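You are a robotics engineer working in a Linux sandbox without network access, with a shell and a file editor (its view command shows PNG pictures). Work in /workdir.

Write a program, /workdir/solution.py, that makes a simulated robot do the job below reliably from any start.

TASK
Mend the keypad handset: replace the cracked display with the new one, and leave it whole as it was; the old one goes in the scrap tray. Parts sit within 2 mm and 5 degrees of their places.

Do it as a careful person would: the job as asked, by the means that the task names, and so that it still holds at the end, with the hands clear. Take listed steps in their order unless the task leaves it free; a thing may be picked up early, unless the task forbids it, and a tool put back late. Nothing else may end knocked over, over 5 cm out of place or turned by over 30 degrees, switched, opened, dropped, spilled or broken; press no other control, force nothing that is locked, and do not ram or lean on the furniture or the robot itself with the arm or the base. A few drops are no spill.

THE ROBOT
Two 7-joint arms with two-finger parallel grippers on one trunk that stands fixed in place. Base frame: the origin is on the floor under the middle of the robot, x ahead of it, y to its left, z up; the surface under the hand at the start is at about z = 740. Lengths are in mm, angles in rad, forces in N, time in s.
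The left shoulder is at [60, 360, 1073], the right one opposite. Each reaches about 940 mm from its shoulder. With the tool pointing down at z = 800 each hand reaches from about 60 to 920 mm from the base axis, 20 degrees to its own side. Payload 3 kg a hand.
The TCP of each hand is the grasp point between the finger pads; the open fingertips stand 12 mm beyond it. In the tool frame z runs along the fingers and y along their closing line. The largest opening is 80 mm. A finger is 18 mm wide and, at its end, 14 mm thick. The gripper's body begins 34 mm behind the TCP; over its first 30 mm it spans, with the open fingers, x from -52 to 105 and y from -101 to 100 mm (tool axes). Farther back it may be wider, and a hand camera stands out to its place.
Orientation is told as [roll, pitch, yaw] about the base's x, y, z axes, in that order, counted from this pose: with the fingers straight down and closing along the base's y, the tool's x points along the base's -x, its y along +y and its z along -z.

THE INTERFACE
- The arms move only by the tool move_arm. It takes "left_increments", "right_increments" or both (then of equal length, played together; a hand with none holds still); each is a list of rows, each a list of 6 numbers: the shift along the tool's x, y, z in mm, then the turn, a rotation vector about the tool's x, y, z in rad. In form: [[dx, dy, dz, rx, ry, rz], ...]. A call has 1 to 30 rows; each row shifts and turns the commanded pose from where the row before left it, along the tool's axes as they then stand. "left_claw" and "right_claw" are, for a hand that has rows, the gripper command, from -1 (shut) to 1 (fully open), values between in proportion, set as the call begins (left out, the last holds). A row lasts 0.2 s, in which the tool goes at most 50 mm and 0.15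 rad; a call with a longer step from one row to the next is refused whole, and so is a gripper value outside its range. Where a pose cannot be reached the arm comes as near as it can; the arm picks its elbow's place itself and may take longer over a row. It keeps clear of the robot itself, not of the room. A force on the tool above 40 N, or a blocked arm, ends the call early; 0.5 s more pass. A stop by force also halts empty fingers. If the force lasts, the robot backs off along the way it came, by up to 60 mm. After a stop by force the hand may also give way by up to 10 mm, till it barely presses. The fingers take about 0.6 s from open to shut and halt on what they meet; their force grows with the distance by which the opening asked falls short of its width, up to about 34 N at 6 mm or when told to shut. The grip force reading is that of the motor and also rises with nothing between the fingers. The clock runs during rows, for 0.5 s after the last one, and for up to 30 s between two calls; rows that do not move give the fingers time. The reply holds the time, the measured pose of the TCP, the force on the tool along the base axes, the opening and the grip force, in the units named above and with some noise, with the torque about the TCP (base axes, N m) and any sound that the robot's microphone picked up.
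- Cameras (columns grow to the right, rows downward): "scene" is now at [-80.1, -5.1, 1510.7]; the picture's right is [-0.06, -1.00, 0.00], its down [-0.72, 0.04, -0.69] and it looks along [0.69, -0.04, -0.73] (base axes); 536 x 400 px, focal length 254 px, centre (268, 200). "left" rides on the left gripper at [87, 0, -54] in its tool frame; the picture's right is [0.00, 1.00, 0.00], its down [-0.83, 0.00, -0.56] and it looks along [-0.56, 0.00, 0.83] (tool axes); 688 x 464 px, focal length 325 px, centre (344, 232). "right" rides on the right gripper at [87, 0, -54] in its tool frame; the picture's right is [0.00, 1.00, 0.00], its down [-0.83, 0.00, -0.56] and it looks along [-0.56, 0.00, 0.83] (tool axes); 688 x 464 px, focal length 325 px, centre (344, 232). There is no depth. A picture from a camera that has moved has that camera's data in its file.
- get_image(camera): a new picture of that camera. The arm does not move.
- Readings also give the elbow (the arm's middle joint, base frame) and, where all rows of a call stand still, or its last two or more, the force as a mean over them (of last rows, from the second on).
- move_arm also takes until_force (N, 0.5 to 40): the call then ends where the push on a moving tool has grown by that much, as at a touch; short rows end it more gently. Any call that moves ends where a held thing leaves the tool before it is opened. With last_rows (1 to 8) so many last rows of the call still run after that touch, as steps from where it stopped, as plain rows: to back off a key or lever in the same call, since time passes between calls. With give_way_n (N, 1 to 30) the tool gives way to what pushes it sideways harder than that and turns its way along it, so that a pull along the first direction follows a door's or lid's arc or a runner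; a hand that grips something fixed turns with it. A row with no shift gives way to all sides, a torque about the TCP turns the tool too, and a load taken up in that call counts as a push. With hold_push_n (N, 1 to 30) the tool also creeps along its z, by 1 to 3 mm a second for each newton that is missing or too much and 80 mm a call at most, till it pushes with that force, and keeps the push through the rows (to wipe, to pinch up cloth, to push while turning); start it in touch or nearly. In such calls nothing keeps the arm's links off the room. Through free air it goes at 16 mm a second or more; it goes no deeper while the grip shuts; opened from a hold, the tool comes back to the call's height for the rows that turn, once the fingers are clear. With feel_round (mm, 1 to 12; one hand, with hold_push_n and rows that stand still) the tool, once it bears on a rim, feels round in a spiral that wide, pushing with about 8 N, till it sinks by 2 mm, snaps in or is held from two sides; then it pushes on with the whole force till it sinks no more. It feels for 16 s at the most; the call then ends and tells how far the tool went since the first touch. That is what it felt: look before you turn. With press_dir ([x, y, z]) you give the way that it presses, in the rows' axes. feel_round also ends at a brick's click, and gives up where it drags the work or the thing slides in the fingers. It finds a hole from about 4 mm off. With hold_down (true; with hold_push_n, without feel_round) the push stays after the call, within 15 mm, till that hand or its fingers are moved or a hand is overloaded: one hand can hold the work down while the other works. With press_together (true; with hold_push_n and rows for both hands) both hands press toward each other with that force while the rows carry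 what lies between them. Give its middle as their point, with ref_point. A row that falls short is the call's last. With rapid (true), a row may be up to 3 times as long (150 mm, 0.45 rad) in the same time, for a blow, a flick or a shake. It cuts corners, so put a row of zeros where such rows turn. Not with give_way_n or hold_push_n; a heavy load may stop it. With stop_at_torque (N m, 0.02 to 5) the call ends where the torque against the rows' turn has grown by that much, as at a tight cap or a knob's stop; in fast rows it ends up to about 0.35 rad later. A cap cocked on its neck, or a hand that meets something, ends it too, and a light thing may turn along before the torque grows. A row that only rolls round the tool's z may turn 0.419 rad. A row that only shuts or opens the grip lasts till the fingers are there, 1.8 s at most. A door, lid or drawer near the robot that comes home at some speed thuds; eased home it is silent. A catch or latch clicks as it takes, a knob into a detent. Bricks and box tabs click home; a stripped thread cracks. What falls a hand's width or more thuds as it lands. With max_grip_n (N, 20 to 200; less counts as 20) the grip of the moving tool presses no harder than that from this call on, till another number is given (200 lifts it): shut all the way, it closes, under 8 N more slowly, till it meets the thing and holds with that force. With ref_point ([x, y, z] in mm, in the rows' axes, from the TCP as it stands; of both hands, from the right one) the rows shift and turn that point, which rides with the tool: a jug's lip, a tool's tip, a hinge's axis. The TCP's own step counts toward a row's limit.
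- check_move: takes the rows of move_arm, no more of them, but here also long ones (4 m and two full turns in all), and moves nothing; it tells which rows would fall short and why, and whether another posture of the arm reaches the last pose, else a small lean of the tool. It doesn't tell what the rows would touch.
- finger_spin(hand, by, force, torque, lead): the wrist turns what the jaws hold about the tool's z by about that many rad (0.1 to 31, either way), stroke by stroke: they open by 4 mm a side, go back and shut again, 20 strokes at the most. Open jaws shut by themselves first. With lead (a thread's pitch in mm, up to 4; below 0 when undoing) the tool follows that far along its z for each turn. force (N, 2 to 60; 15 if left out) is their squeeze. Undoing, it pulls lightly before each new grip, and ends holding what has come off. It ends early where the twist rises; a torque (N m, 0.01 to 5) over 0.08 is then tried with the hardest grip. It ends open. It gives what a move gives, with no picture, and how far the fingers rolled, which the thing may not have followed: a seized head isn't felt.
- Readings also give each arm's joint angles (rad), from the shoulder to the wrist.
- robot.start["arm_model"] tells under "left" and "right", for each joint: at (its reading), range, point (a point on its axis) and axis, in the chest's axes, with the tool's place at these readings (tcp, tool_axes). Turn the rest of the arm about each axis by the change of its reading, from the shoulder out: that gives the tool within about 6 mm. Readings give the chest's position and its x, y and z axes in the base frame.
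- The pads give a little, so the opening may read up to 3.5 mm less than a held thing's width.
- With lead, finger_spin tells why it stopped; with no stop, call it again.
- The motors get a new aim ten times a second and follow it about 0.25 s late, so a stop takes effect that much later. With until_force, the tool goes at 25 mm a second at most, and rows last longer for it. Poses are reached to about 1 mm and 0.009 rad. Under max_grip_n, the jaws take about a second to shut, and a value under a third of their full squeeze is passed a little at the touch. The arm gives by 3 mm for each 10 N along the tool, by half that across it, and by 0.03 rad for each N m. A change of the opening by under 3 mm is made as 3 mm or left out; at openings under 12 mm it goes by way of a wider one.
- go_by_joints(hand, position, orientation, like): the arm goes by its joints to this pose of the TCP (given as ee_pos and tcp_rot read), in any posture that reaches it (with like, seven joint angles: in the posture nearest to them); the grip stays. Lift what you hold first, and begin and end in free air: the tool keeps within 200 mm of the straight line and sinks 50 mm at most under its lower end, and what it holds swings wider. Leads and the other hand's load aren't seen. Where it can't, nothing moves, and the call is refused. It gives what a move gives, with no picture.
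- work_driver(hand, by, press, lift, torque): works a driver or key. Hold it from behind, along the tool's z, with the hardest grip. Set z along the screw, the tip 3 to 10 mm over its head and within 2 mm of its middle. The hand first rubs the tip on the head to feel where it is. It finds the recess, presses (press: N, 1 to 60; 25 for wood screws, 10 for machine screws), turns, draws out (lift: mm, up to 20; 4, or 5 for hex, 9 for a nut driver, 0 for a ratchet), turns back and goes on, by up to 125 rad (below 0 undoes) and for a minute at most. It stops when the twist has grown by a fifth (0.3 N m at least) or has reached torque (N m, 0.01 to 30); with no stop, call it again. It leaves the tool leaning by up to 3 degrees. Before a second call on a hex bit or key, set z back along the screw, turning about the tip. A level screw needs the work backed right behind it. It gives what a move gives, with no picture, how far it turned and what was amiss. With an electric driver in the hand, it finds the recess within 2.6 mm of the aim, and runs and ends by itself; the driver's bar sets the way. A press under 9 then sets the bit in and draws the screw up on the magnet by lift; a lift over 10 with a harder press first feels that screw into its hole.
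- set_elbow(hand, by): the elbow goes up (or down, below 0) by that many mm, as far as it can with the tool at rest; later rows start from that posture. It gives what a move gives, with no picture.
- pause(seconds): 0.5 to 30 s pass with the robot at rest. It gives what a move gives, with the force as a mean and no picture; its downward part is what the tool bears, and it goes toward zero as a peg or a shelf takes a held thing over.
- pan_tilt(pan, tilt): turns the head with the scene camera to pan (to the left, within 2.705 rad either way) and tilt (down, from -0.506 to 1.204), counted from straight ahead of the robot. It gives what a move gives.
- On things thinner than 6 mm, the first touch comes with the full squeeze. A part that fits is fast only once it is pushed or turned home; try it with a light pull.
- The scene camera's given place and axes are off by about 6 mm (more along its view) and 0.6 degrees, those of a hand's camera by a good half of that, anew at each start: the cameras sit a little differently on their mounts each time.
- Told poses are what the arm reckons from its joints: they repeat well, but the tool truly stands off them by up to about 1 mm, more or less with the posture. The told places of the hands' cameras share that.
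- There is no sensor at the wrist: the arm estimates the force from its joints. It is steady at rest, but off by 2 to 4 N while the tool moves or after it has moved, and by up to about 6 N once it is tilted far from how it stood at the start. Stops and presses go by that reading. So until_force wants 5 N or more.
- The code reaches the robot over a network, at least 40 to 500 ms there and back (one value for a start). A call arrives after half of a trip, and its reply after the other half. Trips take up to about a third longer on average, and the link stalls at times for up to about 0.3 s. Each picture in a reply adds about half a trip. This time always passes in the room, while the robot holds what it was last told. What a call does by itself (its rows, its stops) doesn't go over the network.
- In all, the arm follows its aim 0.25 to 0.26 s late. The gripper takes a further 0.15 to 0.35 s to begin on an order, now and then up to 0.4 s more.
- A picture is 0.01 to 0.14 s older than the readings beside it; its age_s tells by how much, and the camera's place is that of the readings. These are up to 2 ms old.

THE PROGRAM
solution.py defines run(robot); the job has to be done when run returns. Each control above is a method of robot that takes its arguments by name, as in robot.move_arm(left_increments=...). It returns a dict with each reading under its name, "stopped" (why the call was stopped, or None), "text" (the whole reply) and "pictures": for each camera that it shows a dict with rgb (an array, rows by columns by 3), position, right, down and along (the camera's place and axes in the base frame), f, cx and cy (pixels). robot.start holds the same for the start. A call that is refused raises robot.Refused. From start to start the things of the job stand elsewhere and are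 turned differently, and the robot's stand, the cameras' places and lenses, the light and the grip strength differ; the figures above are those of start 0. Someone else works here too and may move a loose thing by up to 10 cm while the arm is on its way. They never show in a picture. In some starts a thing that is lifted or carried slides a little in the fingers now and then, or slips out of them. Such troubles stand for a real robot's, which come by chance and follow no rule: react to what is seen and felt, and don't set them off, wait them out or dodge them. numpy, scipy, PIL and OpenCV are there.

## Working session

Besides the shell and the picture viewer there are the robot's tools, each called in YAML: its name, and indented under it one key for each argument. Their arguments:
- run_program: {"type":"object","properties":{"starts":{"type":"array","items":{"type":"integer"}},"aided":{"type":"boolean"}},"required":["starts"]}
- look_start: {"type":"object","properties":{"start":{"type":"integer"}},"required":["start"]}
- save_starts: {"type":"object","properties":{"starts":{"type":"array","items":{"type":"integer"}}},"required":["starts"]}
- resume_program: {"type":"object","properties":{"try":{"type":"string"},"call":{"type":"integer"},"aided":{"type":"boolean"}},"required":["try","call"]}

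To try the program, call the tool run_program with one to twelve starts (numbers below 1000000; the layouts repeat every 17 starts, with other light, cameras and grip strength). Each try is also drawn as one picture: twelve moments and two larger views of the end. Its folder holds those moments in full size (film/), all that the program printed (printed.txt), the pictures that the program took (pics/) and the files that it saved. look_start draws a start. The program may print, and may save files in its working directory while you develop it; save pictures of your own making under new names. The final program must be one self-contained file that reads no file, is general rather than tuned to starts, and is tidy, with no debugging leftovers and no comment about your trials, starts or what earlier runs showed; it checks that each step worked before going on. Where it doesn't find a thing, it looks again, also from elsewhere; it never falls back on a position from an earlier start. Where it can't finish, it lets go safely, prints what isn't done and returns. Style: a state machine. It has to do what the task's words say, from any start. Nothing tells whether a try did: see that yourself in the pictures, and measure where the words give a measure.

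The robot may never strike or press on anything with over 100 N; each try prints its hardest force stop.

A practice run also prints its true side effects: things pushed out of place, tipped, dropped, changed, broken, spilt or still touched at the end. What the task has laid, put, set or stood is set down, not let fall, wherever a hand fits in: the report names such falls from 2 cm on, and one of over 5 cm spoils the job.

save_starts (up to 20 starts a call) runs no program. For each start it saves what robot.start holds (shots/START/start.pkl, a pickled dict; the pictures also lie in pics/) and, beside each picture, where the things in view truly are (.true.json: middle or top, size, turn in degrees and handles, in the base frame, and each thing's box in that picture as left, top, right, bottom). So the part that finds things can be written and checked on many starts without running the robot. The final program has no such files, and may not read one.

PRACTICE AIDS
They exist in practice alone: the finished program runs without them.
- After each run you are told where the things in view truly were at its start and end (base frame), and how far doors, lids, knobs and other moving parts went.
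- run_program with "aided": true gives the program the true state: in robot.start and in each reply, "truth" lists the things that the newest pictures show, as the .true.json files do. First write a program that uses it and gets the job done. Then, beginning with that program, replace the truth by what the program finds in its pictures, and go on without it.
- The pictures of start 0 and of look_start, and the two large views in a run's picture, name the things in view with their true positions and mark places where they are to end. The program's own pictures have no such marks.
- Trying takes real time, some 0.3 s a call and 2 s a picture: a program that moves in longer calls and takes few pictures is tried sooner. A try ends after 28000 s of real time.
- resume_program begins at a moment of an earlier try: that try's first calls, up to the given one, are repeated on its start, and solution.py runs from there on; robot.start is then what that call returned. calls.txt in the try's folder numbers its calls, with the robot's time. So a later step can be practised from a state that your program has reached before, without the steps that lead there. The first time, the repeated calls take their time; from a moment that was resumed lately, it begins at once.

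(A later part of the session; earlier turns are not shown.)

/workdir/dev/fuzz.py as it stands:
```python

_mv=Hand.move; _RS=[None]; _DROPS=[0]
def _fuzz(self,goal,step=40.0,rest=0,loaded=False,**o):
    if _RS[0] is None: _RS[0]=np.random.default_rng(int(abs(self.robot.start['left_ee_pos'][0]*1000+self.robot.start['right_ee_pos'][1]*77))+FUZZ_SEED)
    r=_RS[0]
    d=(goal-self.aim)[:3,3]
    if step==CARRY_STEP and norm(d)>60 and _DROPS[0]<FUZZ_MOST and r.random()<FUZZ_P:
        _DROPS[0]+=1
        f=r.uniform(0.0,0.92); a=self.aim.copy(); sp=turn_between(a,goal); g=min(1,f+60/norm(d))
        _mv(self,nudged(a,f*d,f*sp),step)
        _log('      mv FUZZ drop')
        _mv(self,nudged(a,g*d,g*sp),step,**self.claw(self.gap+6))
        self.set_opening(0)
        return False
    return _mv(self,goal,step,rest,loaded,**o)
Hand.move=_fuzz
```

```bash
cd /workdir; ls; wc -l src/*.py; cat src/p6_job.py
```

```text
__pycache__
ba.pkl
ba.py
c1.py
c2.py
c3.py
c4.py
dev
dv.py
el.py
fz.sh
held.py
lg.sh
m0.npy
m1.npy
mk.sh
mont.py
pics
rel.py
runs
shots
slides.py
slips.py
solution.py
src
st.py
start0
sub.py
sv.py
t1.py
t2.py
t3.py
t4.py
t5.py
t6.py
t7.py
tr.py
   15 src/p0_head.py
   61 src/p1_geom.py
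  113 src/p2_models.py
  221 src/p3_vision.py
  153 src/p4_hand.py
  239 src/p5_bench.py
  570 src/p6_job.py
 1372 total
# ----------------------------------------------------------- the state machine

TABLE, SCRAP, SEAT = 'onto the table', 'into the scrap tray', 'into the handset'
TRAVEL_Z = TABLE_Z + 80
HOVER = 32.0
CARRY_STEP = 14.0
PRESS_MOST = 36.0
TRIES_PER_STEP = 14


class Job:
    """Each state is a method that does one thing, checks it, and returns the next state."""

    def __init__(self, robot):
        self.robot = robot
        self.hands = [Hand(robot, 'left'), Hand(robot, 'right')]
        self.hand = self.hands[0]
        self.bench = bench = Bench()
        self.steps = [(bench.cover, TABLE), (bench.keypad, TABLE), (bench.frame, TABLE), (bench.old, SCRAP)]
        self.steps += [(part, SEAT) for part in bench.stack]
        self.tries = 0
        self.misfits = 0
        self.misses = 0
        self.drags = 0
        self.landings = 0
        self.reopenings = 0
        self.grip = None        # the grip in use
        self.held = None        # the held part's pose in the hand's axes
        self.pressed = self.snapped = False
        self.in_doubt = False   # whether the parts in the handset may have been disturbed
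        self.trouble = None

    def run(self):
        state = self.survey
        while state:
            try:
                state = state()
            except self.robot.Refused as refusal:
                state = None if state == self.give_up else self.fail(f'a move was refused ({refusal})')

    @property
    def part(self):
        return self.steps[0][0]

    @property
    def destination(self):
        return self.steps[0][1]

    # ---- looking

    def use(self, hand):
        """Make this the working hand, with the other one out of its way."""
        for other in self.hands:
            if other is not hand and norm((other.aim - other.home)[:3, 3]) > 10:
                other.travel(other.home, TRAVEL_Z + 60, FULL_OPENING)
        self.hand = hand

    def look_at(self, point, height, heading=0.0):
        """A view of a point from the nearer side and from within the shoulders' width, by a hand that reaches."""
        pose = level(np.array([*point[:2], TABLE_Z + height]), heading) @ frame((-0.55 * (height - 70), 0, 0))
        fixture = self.bench.fixture.pose
        pose[0, 3] = min(pose[0, 3], 560 if fixture is None else fixture[0, 3] + 10)
        pose[1, 3] = np.clip(pose[1, 3], -SHOULDER[1], SHOULDER[1])
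        hand = self.hand
        if hand.stretch(pose) > STRETCH_EASY:
            hand = min(self.hands, key=lambda h: h.stretch(pose))
        way = (pose[:3, 3] - hand.shoulder) * [1, 1, 0]
        pose = nudged(pose, -way / norm(way) * np.clip(hand.stretch(pose) - STRETCH_EASY, 0, 100))
        self.use(hand)
        hand.travel(pose, TRAVEL_Z, FULL_OPENING)
        return hand.look()

    def is_it(self, thing, view, fit):
        """Whether a fit is this thing and not its twin or a picture of it."""
        if not fit.good or tilt_of(fit.pose) > 1.0 or not -6 < fit.pose[2, 3] - TABLE_Z < 50:
            return False
        if not isinstance(thing, Part):
            return view.colour_share(thing.model, fit.pose) > 0.4
        return thing.cracked is None or view.shows_cracks(fit.pose) == thing.cracked

    def spot(self, thing, view, centre=None, radius=130.0):
        """Look for a thing in one view: where it was, then round about.  Note its pose if it is found."""
        loose = isinstance(thing, Part)
        fits = []
        if thing.pose is not None:
            fits.append(view.track(thing.model, thing.pose, AT_REST if loose else FLAT))
        if radius and not (fits and fits[0].match > 0.72 and self.is_it(thing, view, fits[0])):
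            centre = thing.pose[:3, 3] if centre is None else centre
            if loose:
                fits += [view.track(thing.model, fit.pose, TUMBLED) for fit in fits]
            for height in (3, 26) if loose else (0,):
                fits += view.search(thing.model, (*centre[:2], TABLE_Z + height), radius, TUMBLED if loose else FLAT)
        fits = [fit for fit in fits if self.is_it(thing, view, fit)]
        if fits:
            best = best_of(fits)
            thing.pose = view.refine(thing.model, best.pose, best.pose, TUMBLED, (2, 1.5)).pose if loose else best.pose
        return bool(fits)

    def hunt(self, thing, centre):
        """Look for a thing from several places, ever farther from the centre."""
        for shift, height, heading in (((0, 0), 140, 0), ((0, 0), 130, 0.6), ((0, 0), 130, -0.6), ((-30, 0), 220, 0),
                                       ((0, 150), 170, 0), ((0, -150), 170, 0), ((-130, 0), 170, 0),
                                       ((-100, 250), 220, 0), ((-100, -250), 220, 0)):
            point = np.asarray(centre)[:2] + shift
            if self.spot(thing, self.look_at(point, height, heading), point, 1.2 * height):
                return True
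        return False

    def refit_fixture(self, view):
        """Take the fixture's pose from this view, so that parts are measured against it in one picture."""
        bench = self.bench
        bare = not any(bench.at_seat(part) and part is not self.part for part in (bench.frame, bench.cover))
        fit = view.track(BARE_FIXTURE if bare and self.part.model is DISPLAY else FIXTURE, bench.fixture.pose,
                         (1.5, 1.5, 0.8, 0.005, 0.005, 0.008))
        if fit.match > 0.5 and fit.sight > 0.3:
            bench.fixture.pose = fit.pose

    def measure_frame(self, view):
        """Note where the frame lies within the play of its seat, under the keypad too."""
        bench = self.bench
        if bench.at_seat(bench.keypad):
            view = view.behind(carry(bench.keypad.pose, KEYPAD.corners))
        fit = view.track(FRAME, bench.seat(bench.frame) @ bench.frame_offset, IN_PLAY)
        if fit.match > 0.55:
            offset = np.linalg.inv(bench.seat(bench.frame)) @ fit.pose
            bench.frame_offset = level((0, offset[1, 3], 0), yaw_of(offset))

    def notice_changes(self, view):
        """Find again any loose thing that should be in plain sight and is not where it was."""
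        for thing in self.bench.others(self.part):
            if thing is self.bench.fixture or thing in self.bench.parts and self.bench.at_seat(thing):
                continue
            if view.index(view.project(carry(thing.pose, thing.model.corners)))[1].all():
                self.spot(thing, view)

    def see_held(self):
        """Measure the held part's pose in the hand; give the view of what lies behind it, or None if it is gone."""
        if self.hand.gap < self.grip.width - 7:
            return None
        view = self.hand.look()
        hand, model = self.hand.pose_in(view), self.part.model
        fit = view.track(model, hand @ self.held, IN_HAND)
        if fit.match < 0.7:
            fit = best_of([fit, view.track(model, hand @ self.held, np.multiply(IN_HAND, 2.5))])
        if fit.good:
            self.held = np.linalg.inv(hand) @ fit.pose
        self.part.pose = hand @ self.held
        return view.behind(carry(self.part.pose, model.corners * [1.03, 1.05, 1]))

    # ---- handling

    def goal(self):
        """Where the present step wants its part; None where any free place will do."""
        if self.destination == SEAT:
            return self.bench.seat(self.part)
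        return self.bench.tray_place() if self.destination == SCRAP else None

    def holds_others(self):
        """Whether the present part goes in on top of others that were put in before."""
        return self.destination == SEAT and self.part is not self.bench.new

    def hand_for(self, place):
        """The hand's pose that has the held part at this place."""
        return place @ np.linalg.inv(self.held)

    def overhang(self):
        """How far the fingertips stand below the underside of the held part."""
        return max(0.0, -carry(np.linalg.inv(self.held), hand_points(self.grip.width))[:, 2].min())

    def grip_serves(self):
        """Whether the part can be put at its goal as it is held now."""
        goal = self.goal()
        pose = self.hand_for(goal)
        if self.destination == SEAT and self.part.press_at is None and self.overhang() > 2:
            return False
        return strain(self.hand, pose) < math.inf and suits(self.bench, self.part, pose, goal, self.grip.width)

    def over(self, pose, height):
        """This hand pose, at the height where the lowest of part and fingertips is at the given height."""
        points = np.vstack([carry(self.held, self.part.model.corners), hand_points(self.grip.width)])
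        return raised(pose, height - carry(pose, points)[:, 2].min())

    def bring(self, pose):
        """Carry the part, low and slowly, to above this hand pose; tell whether it is still held."""
        hand = self.hand
        height = self.bench.carry_height(self.part, hand.aim[:3, 3], pose[:3, 3])
        start = self.over(hand.aim, height)
        if start[2, 3] > hand.aim[2, 3] + 1 and not (hand.move(start, 6) and self.see_held()):
            return False
        return hand.move(self.over(pose, height), CARRY_STEP, rest=2)

    def close_in(self):
        """Bring the pads up to the part's sides, a little higher each time that they meet something wider."""
        hand, grip = self.hand, self.grip
        for higher in (0.0, 0.8, 1.6):
            if not hand.settle(raised(grip.pose, higher), 2, (1.0, 0.6, 0.5)):
                break
            hand.set_opening(grip.width + 1)
            if hand.gap < grip.width + 2:
                return True
            hand.set_opening(grip.opening)
        return False

    def let_go(self):
        """Ease the fingers off the part, so that they do not flick it, then open and lift them."""
        self.part.pose = self.hand.pose @ self.held
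        self.hand.set_opening(max(self.grip.width, self.hand.gap) + 1)
        self.hand.set_opening(self.hand.gap + 8)
        self.held = None
        self.hand.move(self.hand.aim @ frame(UP * 10), 4)
        self.hand.move(raised(self.hand.aim, HOVER - 10), 12, rest=2)

    def lower(self, pose):
        """Lower the part toward this hand pose until it bears on something; tell whether it is still held."""
        if self.hand.move(raised(pose, 6), 4, until_force=2 * TOUCH_FORCE):
            self.hand.touch(UP * -12)
        return self.hand.gap > self.grip.width - 7

    def fail(self, trouble):
        self.trouble = trouble
        return self.give_up

    # ---- states

    def survey(self):
        """Calibrate both cameras and find handset, tray and parts board."""
        bench, views = self.bench, []
        for hand in self.hands:
            picture = self.robot.start['pictures'][hand.side]
            for height in (120, 170, 220):
                if hand.calibrate(picture):
                    break
                self.use(hand)
                hand.travel(level((470, 0.6 * hand.home[1, 3], TABLE_Z + height)), TRAVEL_Z, FULL_OPENING)
                picture = hand.picture()
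            views.append(hand.view_of(picture))
        for thing, height in ((bench.cover, 29), (bench.tray, 0), (bench.board, 0)):
            further = (self.look_at((x, y), 240) for x in (650, 520) for y in (0, 230, -230))
            for view in itertools.chain(views, further):
                fits = [fit for fit in view.search(thing.model, (680, 0, TABLE_Z + height), 480, FLAT)
                        if self.is_it(thing, view, fit)]
                if fits:
                    thing.pose = fits[0].pose
                    break
            else:
                return self.fail(f'the {thing.name} is nowhere to be seen')
        return self.measure_fixture

    def measure_fixture(self):
        """Look at the handset from near by and note where its parts and the new display are."""
        bench = self.bench
        self.hand = min(self.hands, key=lambda hand: hand.stretch(bench.cover.pose))
        for height in (130, 105, 160):
            view = self.look_at(bench.cover.pose[:3, 3], height)
            if not self.spot(bench.cover, view):
                continue
            fit = view.track(FIXTURE, bench.cover.pose @ frame(UP * -29), (1, 1, 1, 0.01, 0.01, 0.01))
            if fit.good:
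                bench.fixture.pose = fit.pose
                for part in (bench.keypad, bench.frame, bench.old):
                    part.pose = bench.seat(part)
                bench.new.pose = raised(bench.board.pose, PEDESTAL_TOP)
                return self.choose_grip
        return self.fail('the fixture is not to be seen round the handset')

    def next_step(self):
        self.steps.pop(0)
        return self.begin_step if self.steps else self.finish

    def begin_step(self):
        self.tries = self.misfits = self.misses = self.drags = 0
        self.pressed = self.snapped = self.in_doubt = False
        return self.find

    def find(self):
        """Find the part of the present step: where it was last, else farther afield."""
        part = self.part
        if self.destination == SCRAP and self.tries == 0:
            tray = self.bench.tray
            if not self.spot(tray, self.look_at(tray.pose[:3, 3], 200)) and not self.hunt(tray, tray.pose[:3, 3]):
                return self.fail('the scrap tray is nowhere to be seen')
        if self.bench.at_seat(part) and self.tries == 0:
            return self.choose_grip
        if self.hunt(part, part.pose[:3, 3]):
            return self.judge
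        return self.fail(f'the {part.name} is nowhere to be seen')

    def choose_grip(self):
        """Go above the part, look again, and plan the grip anew until plan and hand agree."""
        part, bench = self.part, self.bench
        self.tries += 1
        if self.tries > TRIES_PER_STEP:
            return self.fail(f'the {part.name} would not go {self.destination}')
        for looks in range(4):
            self.grip = self.best_grip()
            if self.grip is None:
                return self.drag
            above = raised(self.grip.pose, HOVER)
            there = (self.grip.hand is self.hand and norm(turn_between(self.hand.aim, above)) < 0.12
                     and norm((self.hand.aim - above)[:3, 3]) < 10)
            if looks and there:
                break
            self.use(self.grip.hand)
            self.hand.travel(above, TRAVEL_Z, self.grip.opening)
            if looks < 3:
                view = self.hand.look()
                if bench.on_fixture(part):
                    self.refit_fixture(view)
                if not self.spot(part, view):
                    return self.find
                self.notice_changes(view)
        return self.grasp

    def best_grip(self):
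        """The grip to use; None where the part had better be drawn into the open first."""
        part, bench = self.part, self.bench
        grip = plan_grip(bench, part, self.hands, self.goal(), self.hand)
        on_table = carry(part.pose, part.model.corners)[:, 2].min() < TABLE_Z + 12
        if on_table and self.drags < 3 and not bench.in_tray(part):
            return grip if grip and tilt_of(part.pose) < 0.25 and self.misses < 2 else None
        return grip or plan_grip(bench, part, self.hands, self.goal(), self.hand, -1.5)

    def drag(self):
        """Draw the part into the open with the shut fingertips on its top."""
        self.drags += 1
        self.misses = 0
        plan = plan_drag(self.bench, self.part, self.hands)
        if plan is None:
            return self.fail(f'the {self.part.name} is out of reach')
        hand, pose, shift = plan
        self.use(hand)
        hand.travel(raised(pose, HOVER), TRAVEL_Z, 0)
        hand.set_opening(0)
        hand.move(raised(pose, 16), 8, rest=2)
        if hand.touch(UP * -22):
            hand.move(nudged(hand.aim, shift), 2.5, hold_push_n=6)
        hand.move(raised(hand.aim, HOVER), 6)
        return self.find

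    def grasp(self):
        """Go down round the part, shut the fingers in stages so that it stays flat, and draw it off its seat."""
        hand, grip, part = self.hand, self.grip, self.part
        self.misses += 1
        hand.set_opening(grip.opening)
        hand.move(raised(grip.pose, HOVER - 12), 10)
        if not (hand.move(raised(grip.pose, 2), 4, until_force=2 * TOUCH_FORCE) and self.close_in()):
            hand.move(raised(hand.aim, HOVER), 10)
            return self.find
        hand.set_opening(grip.width - 3)
        hand.set_opening(0)
        self.held = np.linalg.inv(hand.pose) @ part.pose
        if not grip.width - 3.5 < hand.gap < grip.width + 2:
            self.let_go()
            return self.find
        hand.move(raised(hand.aim, 9), 1.5)
        self.pressed = self.snapped = False
        self.misses = 0
        return self.route

    def route(self):
        """Take the part to its goal if this grip serves for that, else by way of the table."""
        if self.see_held() is None:
            return self.lost
        if self.destination == SCRAP and self.grip_serves():
            return self.scrap
        if self.destination == SEAT and self.grip_serves() and not self.in_doubt:
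            return self.carry_in
        return self.lay_down

    def lay_down(self):
        """Set the part on a free place of the table, turned the way it is wanted."""
        goal, hand = self.goal(), self.hand
        taker = hand if goal is None else min(self.hands, key=lambda h: h.stretch(goal))
        for _ in range(3):
            place = self.bench.free_place(self.part, (hand, taker), goal)
            if place is None:
                return self.fail(f'there is no free place for the {self.part.name}')
            pose = self.laying_pose(place)
            if not self.bring(pose) or (view := self.see_held()) is None:
                return self.lost
            self.notice_changes(view)
            if overlap(carry(raised(pose, 3), np.vstack([hand_points(self.grip.width + 16), carry(
                    self.held, self.part.model.corners)])), self.bench.solids(self.part)[1:]) < -3:
                break
        if not self.lower(self.laying_pose(place)):
            return self.lost
        self.let_go()
        return self.check

    def laying_pose(self, place):
        """The hand's pose that lays the part at this place, as flat and as straight as the wrist allows."""
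        roll, pitch, yaw = Rotation.from_matrix(self.hand_for(place)[:3, :3]).as_euler('xyz')
        if abs(yaw) > 1.3:
            yaw = math.copysign(1.3, yaw if abs(yaw) < 2.6 else -yaw_of(self.hand.aim) or 1)
        axes = Rotation.from_euler('xyz', (np.clip(roll, -0.15, 0.15), np.clip(pitch, -0.25, 0.35), yaw)).as_matrix()
        return self.over(frame(place[:3, 3] - axes @ self.held[:3, 3], axes), place[2, 3])

    def scrap(self):
        """Set the old display down in the middle of the tray."""
        tray = self.bench.tray
        for _ in range(3):
            place = self.bench.tray_place()
            pose = self.laying_pose(place)
            if strain(self.hand, pose) == math.inf:
                return self.lay_down
            if not self.bring(pose) or (view := self.see_held()) is None:
                return self.lost
            self.notice_changes(view)
            if view.colour_share(TRAY, tray.pose) < 0.85 and not self.spot(tray, view):
                return self.lay_down
            if norm((tray.pose - place)[:2, 3]) < 8:
                break
        if not self.lower(self.laying_pose(self.bench.tray_place())):
            return self.lost
        self.let_go()
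        return self.check

    def carry_in(self):
        """Carry the part to above its seat."""
        self.landings = 0
        return self.line_up if self.bring(self.hand_for(self.goal())) else self.lost

    def line_up(self):
        """Look at part and handset together, and correct the hand until the part hangs right over its guides."""
        part = self.part
        for _ in range(4):
            if (view := self.see_held()) is None:
                return self.lost
            self.refit_fixture(view)
            if not self.grip_serves():
                return self.lay_down
            aside, above, _ = self.bench.seat_error(part)
            if aside < 0.6 and above < part.lead_in + 1.5:
                break
            if not self.hand.settle(raised(self.hand_for(self.goal()), part.lead_in), 4):
                return self.lost
        return self.lower_in

    def lower_in(self):
        """Lower the part until it bears, and rub it in; let go if it lies in its guides, else line it up anew."""
        hand, part = self.hand, self.part
        self.landings += 1
        for rubbed in (False, True):
            if rubbed:
                hand.rub()
            hand.touch(UP * -(part.lead_in + 6))
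            if (view := self.see_held()) is None:
                return self.lost
            self.refit_fixture(view)
            aside, above, _ = self.bench.seat_error(part)
            loosely_in = part.press_at is not None or rubbed and aside < 0.5
            if aside < part.play and above < (2.2 if loosely_in else 0.7 + self.overhang()):
                self.let_go()
                return self.check
            if aside > 2:
                break
        if self.landings == 3 and above < 2.5:
            self.let_go()
            return self.check
        hand.move(raised(hand.aim, part.lead_in), 2, rest=1)
        if self.landings < 3:
            return self.line_up
        self.in_doubt = self.holds_others()
        return self.lay_down

    def press(self):
        """Push a part home with the shut fingertips, keeping the push upright, until it snaps."""
        hand, part = self.hand, self.part
        top = self.bench.seat(part) @ frame((part.press_at, 0, part.model.size[2] + TIP))
        hand.travel(raised(top, 14), TRAVEL_Z, 0)
        hand.set_opening(0)
        hand.move(raised(top, 6), 4, rest=3)
        idle = hand.force
        hand.heard_snap = False
        hand.touch(UP * -9)
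        start = hand.aim
        for _ in range(16):
            push = hand.force - idle
            if hand.heard_snap or push[2] > PRESS_MOST - 4:
                break
            hand.move(nudged(hand.aim, (*np.clip(0.12 * push[:2], -1, 1), -1.5)), 1, rest=2, loaded=True)
        self.pressed, self.snapped = True, hand.heard_snap
        hand.move(start, 3, loaded=True)
        hand.move(raised(top, HOVER - 4), 8, rest=2, **hand.claw(64))
        return self.check

    def lost(self):
        """The part has left the fingers, or the move was stopped: get clear and look for it."""
        hand = self.hand
        if hand.gap > self.grip.width - 7:
            self.tries += 1
            hand.move(raised(hand.aim, 8), 4)
            return self.route if self.tries <= TRIES_PER_STEP else self.fail(f'the {self.part.name} is blocked')
        print(f'The {self.part.name} slipped out of the fingers.')
        self.part.pose = hand.pose @ self.held
        self.part.pose[2, 3] = TABLE_Z
        self.held = None
        self.in_doubt |= self.holds_others() and gaps(self.part.pose[:3, 3], self.bench.fixture) < 80
        hand.move(raised(hand.aim, 25), 12)
        return self.find

    def check(self):
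        """Look at the part that was just let go or pressed."""
        part, bench = self.part, self.bench
        view = self.hand.look()
        if bench.on_fixture(part):
            self.refit_fixture(view)
        if not self.spot(part, view):
            return self.find
        if bench.at_seat(part) and (part is bench.keypad or part is bench.frame and bench.is_home(part)):
            self.measure_frame(view)
        return self.judge

    def judge(self):
        """Decide from where the part was seen whether the step is done."""
        part, bench = self.part, self.bench
        if self.destination == TABLE:
            clear = min(gaps(carry(part.pose, part.model.corners), thing).min() for thing in bench.others(part)) > 15
            return self.next_step if clear and part.pose[2, 3] < TABLE_Z + 3 else self.choose_grip
        if self.destination == SCRAP:
            return self.next_step if bench.in_tray(part) else self.choose_grip
        if not bench.at_seat(part):
            return self.inspect if self.in_doubt and not bench.on_fixture(part) else self.choose_grip
        aside, above, _ = bench.seat_error(part)
        if bench.is_home(part) and (part.press_at is None or self.snapped or self.pressed and above < 0.45):
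            return self.next_step
        if part.press_at is not None and aside < part.play and above < 3.2 and not self.pressed:
            return self.press
        self.misfits += 1
        self.in_doubt |= self.holds_others() and self.misfits % 2 == 0
        return self.choose_grip

    def inspect(self):
        """See whether the part put in before this one still lies as it should; if not, go back to its step."""
        bench = self.bench
        below = bench.stack[bench.stack.index(self.part) - 1]
        self.in_doubt = False
        view = self.look_at(bench.fixture.pose[:3, 3], 95)
        self.refit_fixture(view)
        if self.spot(below, view) and bench.at_seat(below):
            if below is not bench.new:
                self.measure_frame(view)
            if bench.is_home(below):
                return self.choose_grip
        self.reopenings += 1
        if self.reopenings > 5:
            return self.fail(f'the {below.name} does not stay in its seat')
        self.steps.insert(0, (below, SEAT))
        return self.begin_step

    def finish(self):
        self.withdraw()
        print('The new display is in, the handset is shut, and the cracked display lies in the scrap tray.')

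    def give_up(self):
        """Set down whatever is held, get clear, and tell what is left undone."""
        print(f'Stopped because {self.trouble}. Not done: '
              + '; '.join(f'{part.name} {destination}' for part, destination in self.steps) + '.')
        if self.held is not None:
            self.hand.touch(UP * (TABLE_Z + TIP - 3 - self.hand.aim[2, 3]))
            self.let_go()
        self.withdraw()

    def withdraw(self):
        for hand in sorted(self.hands, key=lambda h: h is not self.hand):
            hand.travel(hand.home, TRAVEL_Z + 60, FULL_OPENING)


def run(robot):
    Job(robot).run()
```

```bash
cd /workdir; cat src/p0_head.py src/p5_bench.py; cat mk.sh fz.sh lg.sh
```

```text
"""Replace the cracked display of a keypad handset that is clamped in a fixture.

The parts are found by fitting edge models to the pictures of the hand cameras.
A state machine takes off cover, keypad and frame, scraps the old display, and
builds the handset up again round the new one.  Lengths are in mm.
"""
import copy
import itertools
import math
from dataclasses import dataclass

import cv2
import numpy as np
from scipy.spatial.transform import Rotation

# ----------------------------------------------------------------- the bench

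TABLE_Z = 740.0
TRAY_FLOOR = 4.0
PEDESTAL_TOP = 14.0
HEADROOM = 11.5
AT_REST = (2.5, 2.5, 1.5, 0.02, 0.02, 0.04)         # spreads of a pose: shifts, then turns
TUMBLED = (4.0, 4.0, 7.0, 0.2, 0.2, 0.08)
IN_HAND = (3.0, 1.0, 2.0, 0.04, 0.08, 0.03)
IN_PLAY = (0.01, 0.8, 0.01, 0.0002, 0.0002, 0.02)
FLAT = (6.0, 6.0, 2.0, 0.01, 0.01, 0.06)

# Solid blocks, as the middle of the underside and the size.
FIXTURE_BLOCKS = [((0, 0, 0), (158, 103, 8.4)), ((0, 0, 0), (128, 62, 22)), ((0, 0, 0), (112, 48, 29)),
                  ((0, 0, 0), (126, 30, 26)), ((-75, 0, 0), (24, 17, 24)),
                  ((-42, 0, 0), (14, 61, 26)), ((42, 0, 0), (14, 61, 26))]
TRAY_BLOCKS = [((0, 0, 0), (100, 130, TRAY_FLOOR)), ((48, 0, 0), (5, 130, 26)), ((-48, 0, 0), (5, 130, 26)),
               ((0, 63, 0), (100, 5, 26)), ((0, -63, 0), (100, 5, 26))]
BOARD_BLOCKS = [((0, 0, 0), (100, 90, 4.5)), ((0, 0, 0), (34, 26, PEDESTAL_TOP - 1))]


@dataclass(eq=False)
class Thing:
    name: str
    model: Model
    blocks: list = None
    pose: np.ndarray = None

    def solids(self):
        blocks = self.blocks or [((0, 0, 0), self.model.size)]
        return [(self.pose @ frame(point), np.array(size, float)) for point, size in blocks]


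@dataclass(eq=False)
class Part(Thing):
    seat: tuple = None          # its place in the fixture's axes
    width: float = 0.0          # between the pads
    tips: float = 1.0           # the fingertips stay this far above its underside
    lead_in: float = 3.0        # it meets its guides within this height of the seat
    play: float = 1.3           # how far its corners can lie to one side in its seat
    press_at: float = None      # where a part that snaps in is pressed, along the handset
    cracked: bool = None


def overlap(points, solids):
    """How deep the deepest of the points lies in any of the solids."""
    deepest = -math.inf
    for pose, size in solids:
        local = (points - pose[:3, 3]) @ pose[:3, :3] - UP * size[2] / 2
        deepest = max(deepest, (size / 2 - np.abs(local)).min(1).max())
    return deepest


def gaps(places, thing):
    """The distance over the table from each place to the thing's outline."""
    local = (np.asarray(places)[..., :2] - thing.pose[:2, 3]) @ level((0, 0, 0), yaw_of(thing.pose))[:2, :2]
    return np.linalg.norm(np.maximum(np.abs(local) - thing.model.size[:2] / 2, 0), axis=-1)


def between(start, end):
    return np.linspace(np.asarray(start)[:2], np.asarray(end)[:2], 25)


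class Bench:
    """What lies where on the table, as last seen."""

    def __init__(self):
        self.fixture = Thing('fixture', FIXTURE, FIXTURE_BLOCKS)
        self.tray = Thing('scrap tray', TRAY, TRAY_BLOCKS)
        self.board = Thing('parts board', BOARD, BOARD_BLOCKS)
        self.cover = Part('front cover', COVER, seat=(0, 0, 29), width=48, tips=1.6, lead_in=10.5, play=2.2,
                          press_at=6.5)
        self.keypad = Part('keypad', KEYPAD, seat=(-26, 0, 34), width=38, tips=1.7, lead_in=2.5, play=1.5)
        self.frame = Part('display frame', FRAME, seat=(0, 0, 29), width=44, tips=1.3, lead_in=5.5, play=2.0,
                          press_at=0.0)
        self.old = Part('cracked display', DISPLAY, seat=(24, 0, 29), width=38, cracked=True)
        self.new = Part('new display', DISPLAY, seat=(24, 0, 29), width=38, cracked=False)
        self.parts = [self.cover, self.keypad, self.frame, self.old, self.new]
        self.stack = [self.new, self.frame, self.keypad, self.cover]
        self.frame_offset = np.eye(4)       # where the frame lies within its play

    def others(self, part):
        return [thing for thing in [self.fixture, self.tray, self.board] + self.parts
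                if thing is not part and thing.pose is not None]

    def solids(self, part):
        """All that is in the way of a hand that goes for this part, the table too."""
        table = (frame((600, 0, self.fixture.pose[2, 3] - 50)), np.array([2000.0, 2000.0, 50.0]))
        return [table] + [solid for thing in self.others(part) for solid in thing.solids()]

    def seat(self, part):
        """A part's place in the handset; keypad and cover take theirs from the frame."""
        offset = self.frame_offset if part in (self.keypad, self.cover) else np.eye(4)
        return self.fixture.pose @ offset @ frame(part.seat)

    def seat_error(self, part):
        """How far the part's corners lie to the side of their places, and its middle and highest corner above."""
        corners = part.model.corners[::2]
        off = carry(np.linalg.inv(self.seat(part)) @ part.pose, corners) - corners
        return np.abs(off[:, :2]).max(), off[:, 2].mean(), off[:, 2].max()

    def at_seat(self, part):
        return part.pose is not None and norm((part.pose - self.seat(part))[:3, 3]) < 6

    def is_home(self, part):
        """Whether the part was seen all the way down in its seat."""
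        aside, above, highest = self.seat_error(part)
        return aside < part.play and above < 0.7 and highest < 1.4

    def on_fixture(self, part):
        return gaps(carry(part.pose, part.model.corners), self.fixture).min() < 5

    def in_tray(self, part):
        corners = carry(np.linalg.inv(self.tray.pose) @ part.pose, part.model.corners)
        return bool(np.all(np.abs(corners[:, :2]) < (49, 64)) and corners[:, 2].mean() < 22)

    def tray_place(self):
        heading = (yaw_of(self.tray.pose) + math.pi / 2) % math.pi - math.pi / 2
        return level(self.tray.pose[:3, 3] + UP * TRAY_FLOOR, heading if abs(heading) < 1 else 0.0)

    def carry_height(self, part, start, end):
        """The height at which a part's underside clears all that lies on its way, even if it slides a little."""
        reach = norm(part.model.size[:2]) / 2 + 25
        tops = [carry(pose, lattice((-0.5, 0.5), (-0.5, 0.5), [1]) * size)[:, 2].max()
                for thing in self.others(part) if gaps(between(start, end), thing).min() < reach
                for pose, size in thing.solids()]
        return max([self.fixture.pose[2, 3] + 21] + tops) + HEADROOM

    def free_place(self, part, hands, onward=None):
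        """A clear place on the table that all these hands reach, on a clear way from the part and onward."""
        home = self.fixture.pose[:3, 3]
        loose = [thing for thing in self.others(part) if norm((thing.pose[:3, 3] - home)[:2]) > 60]
        lanes = [between(home, thing.pose[:3, 3]) for thing in loose]
        half = part.model.size[:2] / 2
        room = lattice(np.linspace(-1, 1, 7), np.linspace(-1, 1, 7)) * (half + [0, 22])
        best, least = None, math.inf
        for place in home + lattice(np.arange(-270, 21, 15), np.arange(-300, 301, 15), [0]):
            if max(hand.stretch(level(place + UP * 13)) for hand in hands) > STRETCH_EASY:
                continue
            ways = [between(place, end[:3, 3]) for end in (part.pose, onward) if end is not None]
            cost = sum(norm(way[-1] - way[0]) for way in ways)
            if cost > least:
                continue
            clearance = min(gaps(place[:2] + room, thing).min() - (25 if thing in (self.fixture, self.tray) else 5)
                            for thing in self.others(part))
            if clearance < 5:
                continue
            cost += 4 * max(0, 30 - clearance)
            cost += sum(3 * max(0, half[1] + 15 - gaps(way[:-4], thing).min()) for way in ways for thing in loose)
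            cost += sum(3 * max(0, 45 - np.linalg.norm(lane[:, None] - place[:2] - room, axis=2).min())
                        for lane in lanes)
            if cost < least:
                best, least = level(place), cost
        return best


# --------------------------------------------------------------------- grips

@dataclass
class Grip:
    hand: Hand
    pose: np.ndarray
    width: float
    opening: float
    cost: float


def strain(hand, pose):
    """The cost of an arm's posture; infinite where the pose is out of reach."""
    stretch = hand.stretch(pose)
    return math.inf if stretch > STRETCH_MOST else max(0.0, stretch - STRETCH_EASY) / 5 + abs(yaw_of(pose))


def grip_choices(part):
    """Hand poses round the part, each with its cost, the width held and the opening."""
    length = part.model.size[0]
    shifts = (0, -10, 10, -22, 22, -34, 34) if length > 60 else (0, -6, 6, -12, 12)
    for quarter in (0, 2) if length > 60 else (0, 2, 1, 3):
        side = part.pose @ level((0, 0, 0), quarter * math.pi / 2)
        width = length if quarter % 2 else part.width
        roll, pitch, yaw = Rotation.from_matrix(side[:3, :3]).as_euler('xyz')
        leans = {pitch: 0.0, 0.0: 0.2 + 6 * abs(pitch), -0.09: 2.0, -0.16: 3.5, -0.23: 5.0, 0.16: 4.0}
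        for shift, lean, share, higher, spare in itertools.product(
                shifts, leans, (1, 0.6, 0.2), (0, 0.8, 1.6), (12, 7, 4)):
            cost = (leans[lean] + abs(shift) / 6 + (1 - share) * (1 + 20 * abs(roll)) + 2.5 * higher
                    + (12 - spare) / 3 + (0, 7, 4, 7)[quarter] + 8 * max(0, abs(lean) - 0.25))
            yield cost, (side, shift, (share * roll, lean, yaw), part.tips + higher), width, width + spare


def plan_grip(bench, part, hands, goal, busy, clearance=0.3):
    """The cheapest clear grip; one that also serves to put the part at its goal is preferred."""
    solids = bench.solids(part)
    far_side = bench.fixture.pose[0, 3] + 105
    best = None
    for cost, (side, shift, angles, tips), width, opening in sorted(grip_choices(part), key=lambda c: c[0]):
        if best and cost >= best.cost:
            break
        axes = Rotation.from_euler('xyz', angles).as_matrix()
        pose = frame(carry(side, (shift, 0, tips)) + axes @ UP * TIP, axes)
        points = carry(pose, hand_points(opening))
        if overlap(points, solids) > -clearance:
            continue
        cost += max(0.0, points[:, 0].max() - far_side) / 25
        there = None if goal is None else goal @ np.linalg.inv(part.pose) @ pose
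        for hand in hands:
            total = cost + strain(hand, pose) + (0.0 if hand is busy else 0.7)
            if there is not None:
                total += min(15.0, strain(hand, there) if suits(bench, part, there, goal, width) else math.inf)
            if total < (best.cost if best else math.inf):
                best = Grip(hand, pose, width, opening, total)
    return best


def suits(bench, part, pose, goal, width):
    """Whether a hand at this pose can lay the part at the goal without touching anything itself."""
    held = np.linalg.inv(goal) @ pose
    square = abs(yaw_of(held)) < 0.2 and abs(held[0, 3]) < 0.22 * part.model.size[0] or part is bench.old
    return square and tilt_of(pose) < 0.3 and overlap(carry(pose, hand_points(width + 6)), bench.solids(part)) < 0.5


def plan_drag(bench, part, hands):
    """The hand, its pose on top of the part, and the shift that draws the part farthest into the open."""
    tips = carry(part.pose, (part.press_at or 0, 0, part.model.size[2]))
    base = carry(part.pose, lattice(np.linspace(-0.5, 0.5, 9), np.linspace(-0.5, 0.5, 5), [0]) * part.model.size)
    solids = bench.solids(part)
    best, most = None, -math.inf
    for angle in np.arange(24) * math.tau / 24:
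        shift = 45 * np.array([math.cos(angle), math.sin(angle), 0])
        room = sum(min(30, *(gaps(base + share * shift, thing).min() for thing in bench.others(part)))
                   - 3 * max(0, overlap(base + share * shift + UP, solids[1:])) for share in (0.1, 0.3, 0.6, 1))
        for hand, heading in itertools.product(hands, (0, -0.6, 0.6, -1.3, 1.3)):
            pose = level(tips + UP * TIP, heading)
            worth = (room - 5 * math.cos(angle) - strain(hand, pose) - strain(hand, nudged(pose, shift))
                     - 20 * max(0, overlap(carry(raised(pose, 1), hand_points(0)), solids)))
            if worth > most:
                best, most = (hand, pose, shift), worth
    return best


#!/bin/sh
cd /workdir
if [ "$1" = final ]; then cat src/p*.py > solution.py; else cat src/p*.py dev/wrap.py > solution.py; fi
python -m py_compile solution.py
#!/bin/sh
cd /workdir; (cat src/p*.py dev/wrap.py; echo "FUZZ_SEED,FUZZ_P,FUZZ_MOST=${1:-0},${2:-0.55},${3:-6}"; cat dev/fuzz.py) > solution.py; python -m py_compile solution.py
#!/bin/sh
# lg.sh run_start 'from pattern' nlines [mv]
if [ -n "$4" ]; then F='zzzz'; else F='      mv\|    pic'; fi
awk -v p="$2" '$0~p{c++} c>=1' /workdir/runs/$1/log.txt | grep -v "$F" | sed 's/ tries.*//; s/into the handset//; s/onto the table/T/; s/np.float64//g; s/fixture \[.*\] \(m.* rel\)/fx \1/; s/  */ /g' | cut -c1-150 | head -$3
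```

```bash
cd /workdir; ./mk.sh; python st.py 023 | cut -c1-600; cat src/p4_hand.py
```

```text
023_start200 t 471.1  | cov:cGT!LOSTf | key:fcGT!LOSTfcGT!LOSTf | frm:fcGT!LOSTfcGT!LOSTfcGT | old:fcGS!LOSTfcGS | new:fcGlv | frm:fcGlvP | key:fcGlv | cov:fcGlvP DONE
023_start201 t 583.1  | cov:cGT | key:fcGT!LOSTf | frm:fcGT | old:fcGTcGS | new:fcG!LOSTfcGfcG!LOSTfcG!LOSTfcGTcGlv | frm:fcGlvP | key:fcG!LOSTfcGT<inspect>cGlv | cov:fcGlvP DONE
023_start202 t 591.1  | cov:cGT!LOSTf | key:fcGT!LOSTfcGT | frm:fcGT!LOSTfcGT | old:fcGT!LOSTfcGTcGS!LOSTfcGS | new:fcGlv | frm:fcGlvP | key:fcG!LOSTf?????<inspect>c<drag> GIVEUP
023_start203 t 760.7  | cov:cGT | key:fcGT | frm:fcGT | old:fcGS | new:fcGTcGlv | frm:fcGlvP | key:fcG!LOSTf<inspect>cG!LOSTfc<drag>f<inspect>cG!LOSTfcGT!LOSTfcGT<inspect>cG!LOSTf<inspect>cGlv | cov:fcG!LOSTfc<drag>fc<drag>fc<drag>fc<drag>f<inspect>c<drag>fcGlvrP DONE
023_start204 t 609.9  | cov:cGT | key:fcGT | frm:fcGT!LOSTf | old:fcGS | new:fcG!LOSTfcG!LOSTfc?Glvr | frm:fcG!LOSTfcGT!LOSTf<inspect>cGlvP | key:fcG!LOSTfcGT<inspect>cGlv | cov:fcGlvP DONE
023_start205 t 485.6  | cov:cGT | key:fcGT | frm:fcGT | old:fcGS!LOSTf?????c<drag>f?c<drag>fc<drag>fc<drag>f?c<drag>fc<drag>f?c?f??c?f??c<drag>f?c<drag>f?c<drag>fc<drag>fc<drag>f?c GIVEUP
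023_start206 t 731.9  | cov:cGT | key:fcGT!LOSTfcGfcGfc<drag>f | frm:fcGT!LOSTfcGT | old:fcGS!LOSTfc<drag>fcGS!LOSTf | new:fcG!LOSTfcGlv | frm:fcG!LOSTf<inspect>cG!LOSTfcGT<inspect>cGlvP | key:fcGlv | cov:fcGlvP DONE
023_start207 t 570.4  | cov:cGT!LOSTfc<drag>fc<drag>fc<drag>fcGfcGT!LOSTfcGT!LOSTf | key:fcGT!LOSTfcGT!LOSTf | frm:fcGT!LOSTfcGT | old:fcGS | new:fcGlv | frm:fcGlvP | key:fcGlv | cov:fcGlvP DONE
023_start208 t 539.1  | cov:cGT!LOSTfcGT!LOSTfc<drag>f | key:fcGT!LOSTf | frm:fcGT!LOSTfcGfcGfc<drag>f | old:fcGS!LOSTfcGfcGS | new:fcG!LOSTfcGlv | frm:fcGlvP | key:fcGlv | cov:fcGlvP DONE
023_start209 t 739.0  | cov:cGT | key:fcGT!LOSTfcGT!LOSTf | frm:fcGT!LOSTfcGT | old:fcGS!LOSTfc<drag>fc<drag>fc<drag>fcGS!LOSTf | new:fcG!LOSTfcGT!LOSTfcGlv | frm:fcGlvP | key:fcG!LOSTfc<drag>f<inspect>cGlvr | cov:fcGlvPcGlvrP DONE
# --------------------------------------------------------------------- hands
# A hand's pose has its origin at the TCP, z up along the fingers and y along their closing line.

TIP = 12.0                  # the fingertips stand this far beyond the TCP
FULL_OPENING = 80.0
TOUCH_FORCE = 5.0
SHOULDER = np.array([60.0, 360.0, 1073.0])
STRETCH_EASY, STRETCH_MOST = 690.0, 712.0       # from shoulder to wrist
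WRIST_TURN_MOST = 1.9
PALM = np.vstack([lattice(np.linspace(-52, 52, 5), np.linspace(-100, 100, 11), [34]),
                  lattice((-105, -80), (-40, -20, 0, 20, 40), [34])])
FINGER = np.vstack([lattice((-8, -4, 0, 4, 8), (2, 7, 12), [-TIP]),
                    lattice((-9, 0, 9), (0, 7, 14), (-9, -3, 4)),
                    lattice((-10, 10), [24], [14]), lattice((-11, 11), [35], [24])])


def hand_points(opening):
    """Points on the outside of a hand."""
    finger = FINGER + [0, opening / 2, 0]
    return np.vstack([finger, finger * [1, -1, 1], PALM])


class Hand:
    """One arm with its gripper and camera."""

    def __init__(self, robot, side):
        self.robot, self.side, self.reading = robot, side, robot.start
        self.shoulder = SHOULDER * (1, 1 if side == 'left' else -1, 1)
        self.home = level(self.shoulder + (310, 0, 20))
        self.aim = self.pose
        self.told_mount = np.linalg.inv(self.pose) @ told_camera(robot.start['pictures'][side])
        self.mount = self.told_mount
        self.heard_snap = False

    @property
    def pose(self):
        return frame(self.reading[self.side + '_ee_pos'],
                     Rotation.from_euler('xyz', self.reading[self.side + '_tcp_rot']).as_matrix())

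    @property
    def gap(self):
        return self.reading[self.side + '_finger_gap']

    @property
    def force(self):
        return np.array(self.reading[self.side + '_contact_force'], float)

    def stretch(self, pose):
        """How far the arm has to stretch for this pose; infinite where the wrist cannot turn so far."""
        way = pose[:3, 3] - self.shoulder
        if abs(wrap(yaw_of(pose) - math.atan2(way[1], way[0]))) > WRIST_TURN_MOST or norm(way[:2]) < 280:
            return math.inf
        x, y, z = carry(np.linalg.inv(pose), self.shoulder)
        return math.hypot(math.hypot(x, y) - 88, z - 207)

    def call(self, rows, **options):
        """Play rows; tell whether they ran to their end."""
        self.reading = self.robot.move_arm(**{self.side + '_increments': rows}, **options)
        sounds = [line for line in self.reading['text'].splitlines() if line.startswith('heard')]
        self.heard_snap |= any('snap' in sound for sound in sounds)
        if self.reading['stopped']:
            self.aim = self.pose
        return not self.reading['stopped']

    def move(self, goal, step=40.0, rest=0, loaded=False, **options):
        """Go straight to a pose, by so many mm a row; tell whether nothing stopped the move."""
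        shift = goal[:3, 3] - self.aim[:3, 3]
        spin = self.aim[:3, :3].T @ turn_between(self.aim, goal)
        count = max(1, math.ceil(norm(shift) / step), math.ceil(norm(spin) / min(0.13, 0.02 + step / 250)))
        rows = [np.concatenate([FINGERS_DOWN @ (self.aim[:3, :3] @ turn(spin * i / count)).T @ shift,
                                FINGERS_DOWN @ spin]) / count for i in range(count)] + [np.zeros(6)] * rest
        for first in range(0, len(rows), 30):
            if not self.call([row.tolist() for row in rows[first:first + 30]], **options):
                return False
        self.aim = goal
        if not loaded:
            self.follow_readings()
        return True

    def follow_readings(self):
        """Take into the aim what the readings show beyond the arm's finest step, so that no error builds up."""
        shift, spin = (self.pose - self.aim)[:3, 3], turn_between(self.aim, self.pose)
        self.aim = nudged(self.aim, shift - np.clip(shift, -0.45, 0.45), spin - np.clip(spin, -0.004, 0.004))

    def settle(self, goal, step=8.0, within=(0.4, 0.4, 0.7)):
        """Move, then trim the aim until the readings are as near to the goal as the arm can get."""
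        target = goal
        for _ in range(5):
            if not self.move(target, step, rest=1):
                return False
            error = (goal - self.pose)[:3, 3]
            if np.all(np.abs(error) <= within):
                break
            target = frame(self.aim[:3, 3] + np.where(np.abs(error) > within, 0.8 * error, 0), goal[:3, :3])
        return True

    def touch(self, shift):
        """Move slowly until something is touched; tell whether that happened."""
        return not self.move(nudged(self.aim, shift), step=1.0, until_force=TOUCH_FORCE)

    def rub(self):
        """Bear down lightly and go once round a small square, so that a part on an edge drops in."""
        corners = [(0, 0, 2), (1, 0, 2), (1, 1, 2), (-1, 1, 2), (-1, -1, 2), (1, -1, 2), (1, 0, 2), (0, 0, 2)]
        way = np.repeat(np.array([(0, 0, 0)] + corners) * (1.2, 1.2, 1), 3, axis=0)[2:]
        if self.call([[*step, 0, 0, 0] for step in np.diff(way, axis=0).tolist()]):
            self.aim = self.aim @ frame(UP * -2)

    def claw(self, opening):
        return {} if opening is None else {self.side + '_claw': float(min(1, 2 * opening / FULL_OPENING - 1))}

    def set_opening(self, opening):
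        self.call([[0.0] * 6] * 5, **self.claw(opening))

    def travel(self, goal, height, opening=None):
        """Go to a pose with empty fingers, no lower than the given height on the way."""
        claw = self.claw(opening)
        if norm((goal - self.aim)[:2, 3]) > 12 or norm(turn_between(self.aim, goal)) > 0.2:
            if self.aim[2, 3] < height - 2:
                self.move(raised(self.aim, height - self.aim[2, 3]), 20)
            if goal[2, 3] < height - 2:
                self.move(raised(goal, height - goal[2, 3]), **claw)
        return self.move(goal, 40 if goal[2, 3] > height - 2 else 15, rest=2, **claw)

    def picture(self):
        return self.robot.get_image(camera=self.side)['pictures'][self.side]

    def calibrate(self, picture):
        """Find the camera's true place on the hand from where it sees the open pads."""
        fit = View(picture, self.told_mount).track(PADS, PAD_AXES, (3.5, 3.5, 3.5, 0.003, 0.003, 0.003))
        if fit.match > 0.8:
            self.mount = PAD_AXES @ np.linalg.inv(fit.pose) @ self.told_mount
        return fit.match > 0.8

    def view_of(self, picture):
        """The picture as a view, with the fingers left out."""
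        pose = told_camera(picture) @ np.linalg.inv(self.told_mount)
        view = View(picture, pose @ self.mount)
        half = self.gap / 2
        for sign in (1, -1):
            pad = lattice((-9, 9), sign * np.array([half, half + 15]), (-10, 6))
            link = lattice((-11, 11), sign * np.array([half + 12, half + 70]), [36])
            back = pad[np.abs(pad[:, 1]) > half + 1]
            view = view.behind(carry(pose, pad)).behind(carry(pose, np.vstack([back, link])))
        return view

    def look(self):
        return self.view_of(self.picture())

    def pose_in(self, view):
        """The hand's pose at the moment of the view."""
        return view.camera @ np.linalg.inv(self.mount)
```

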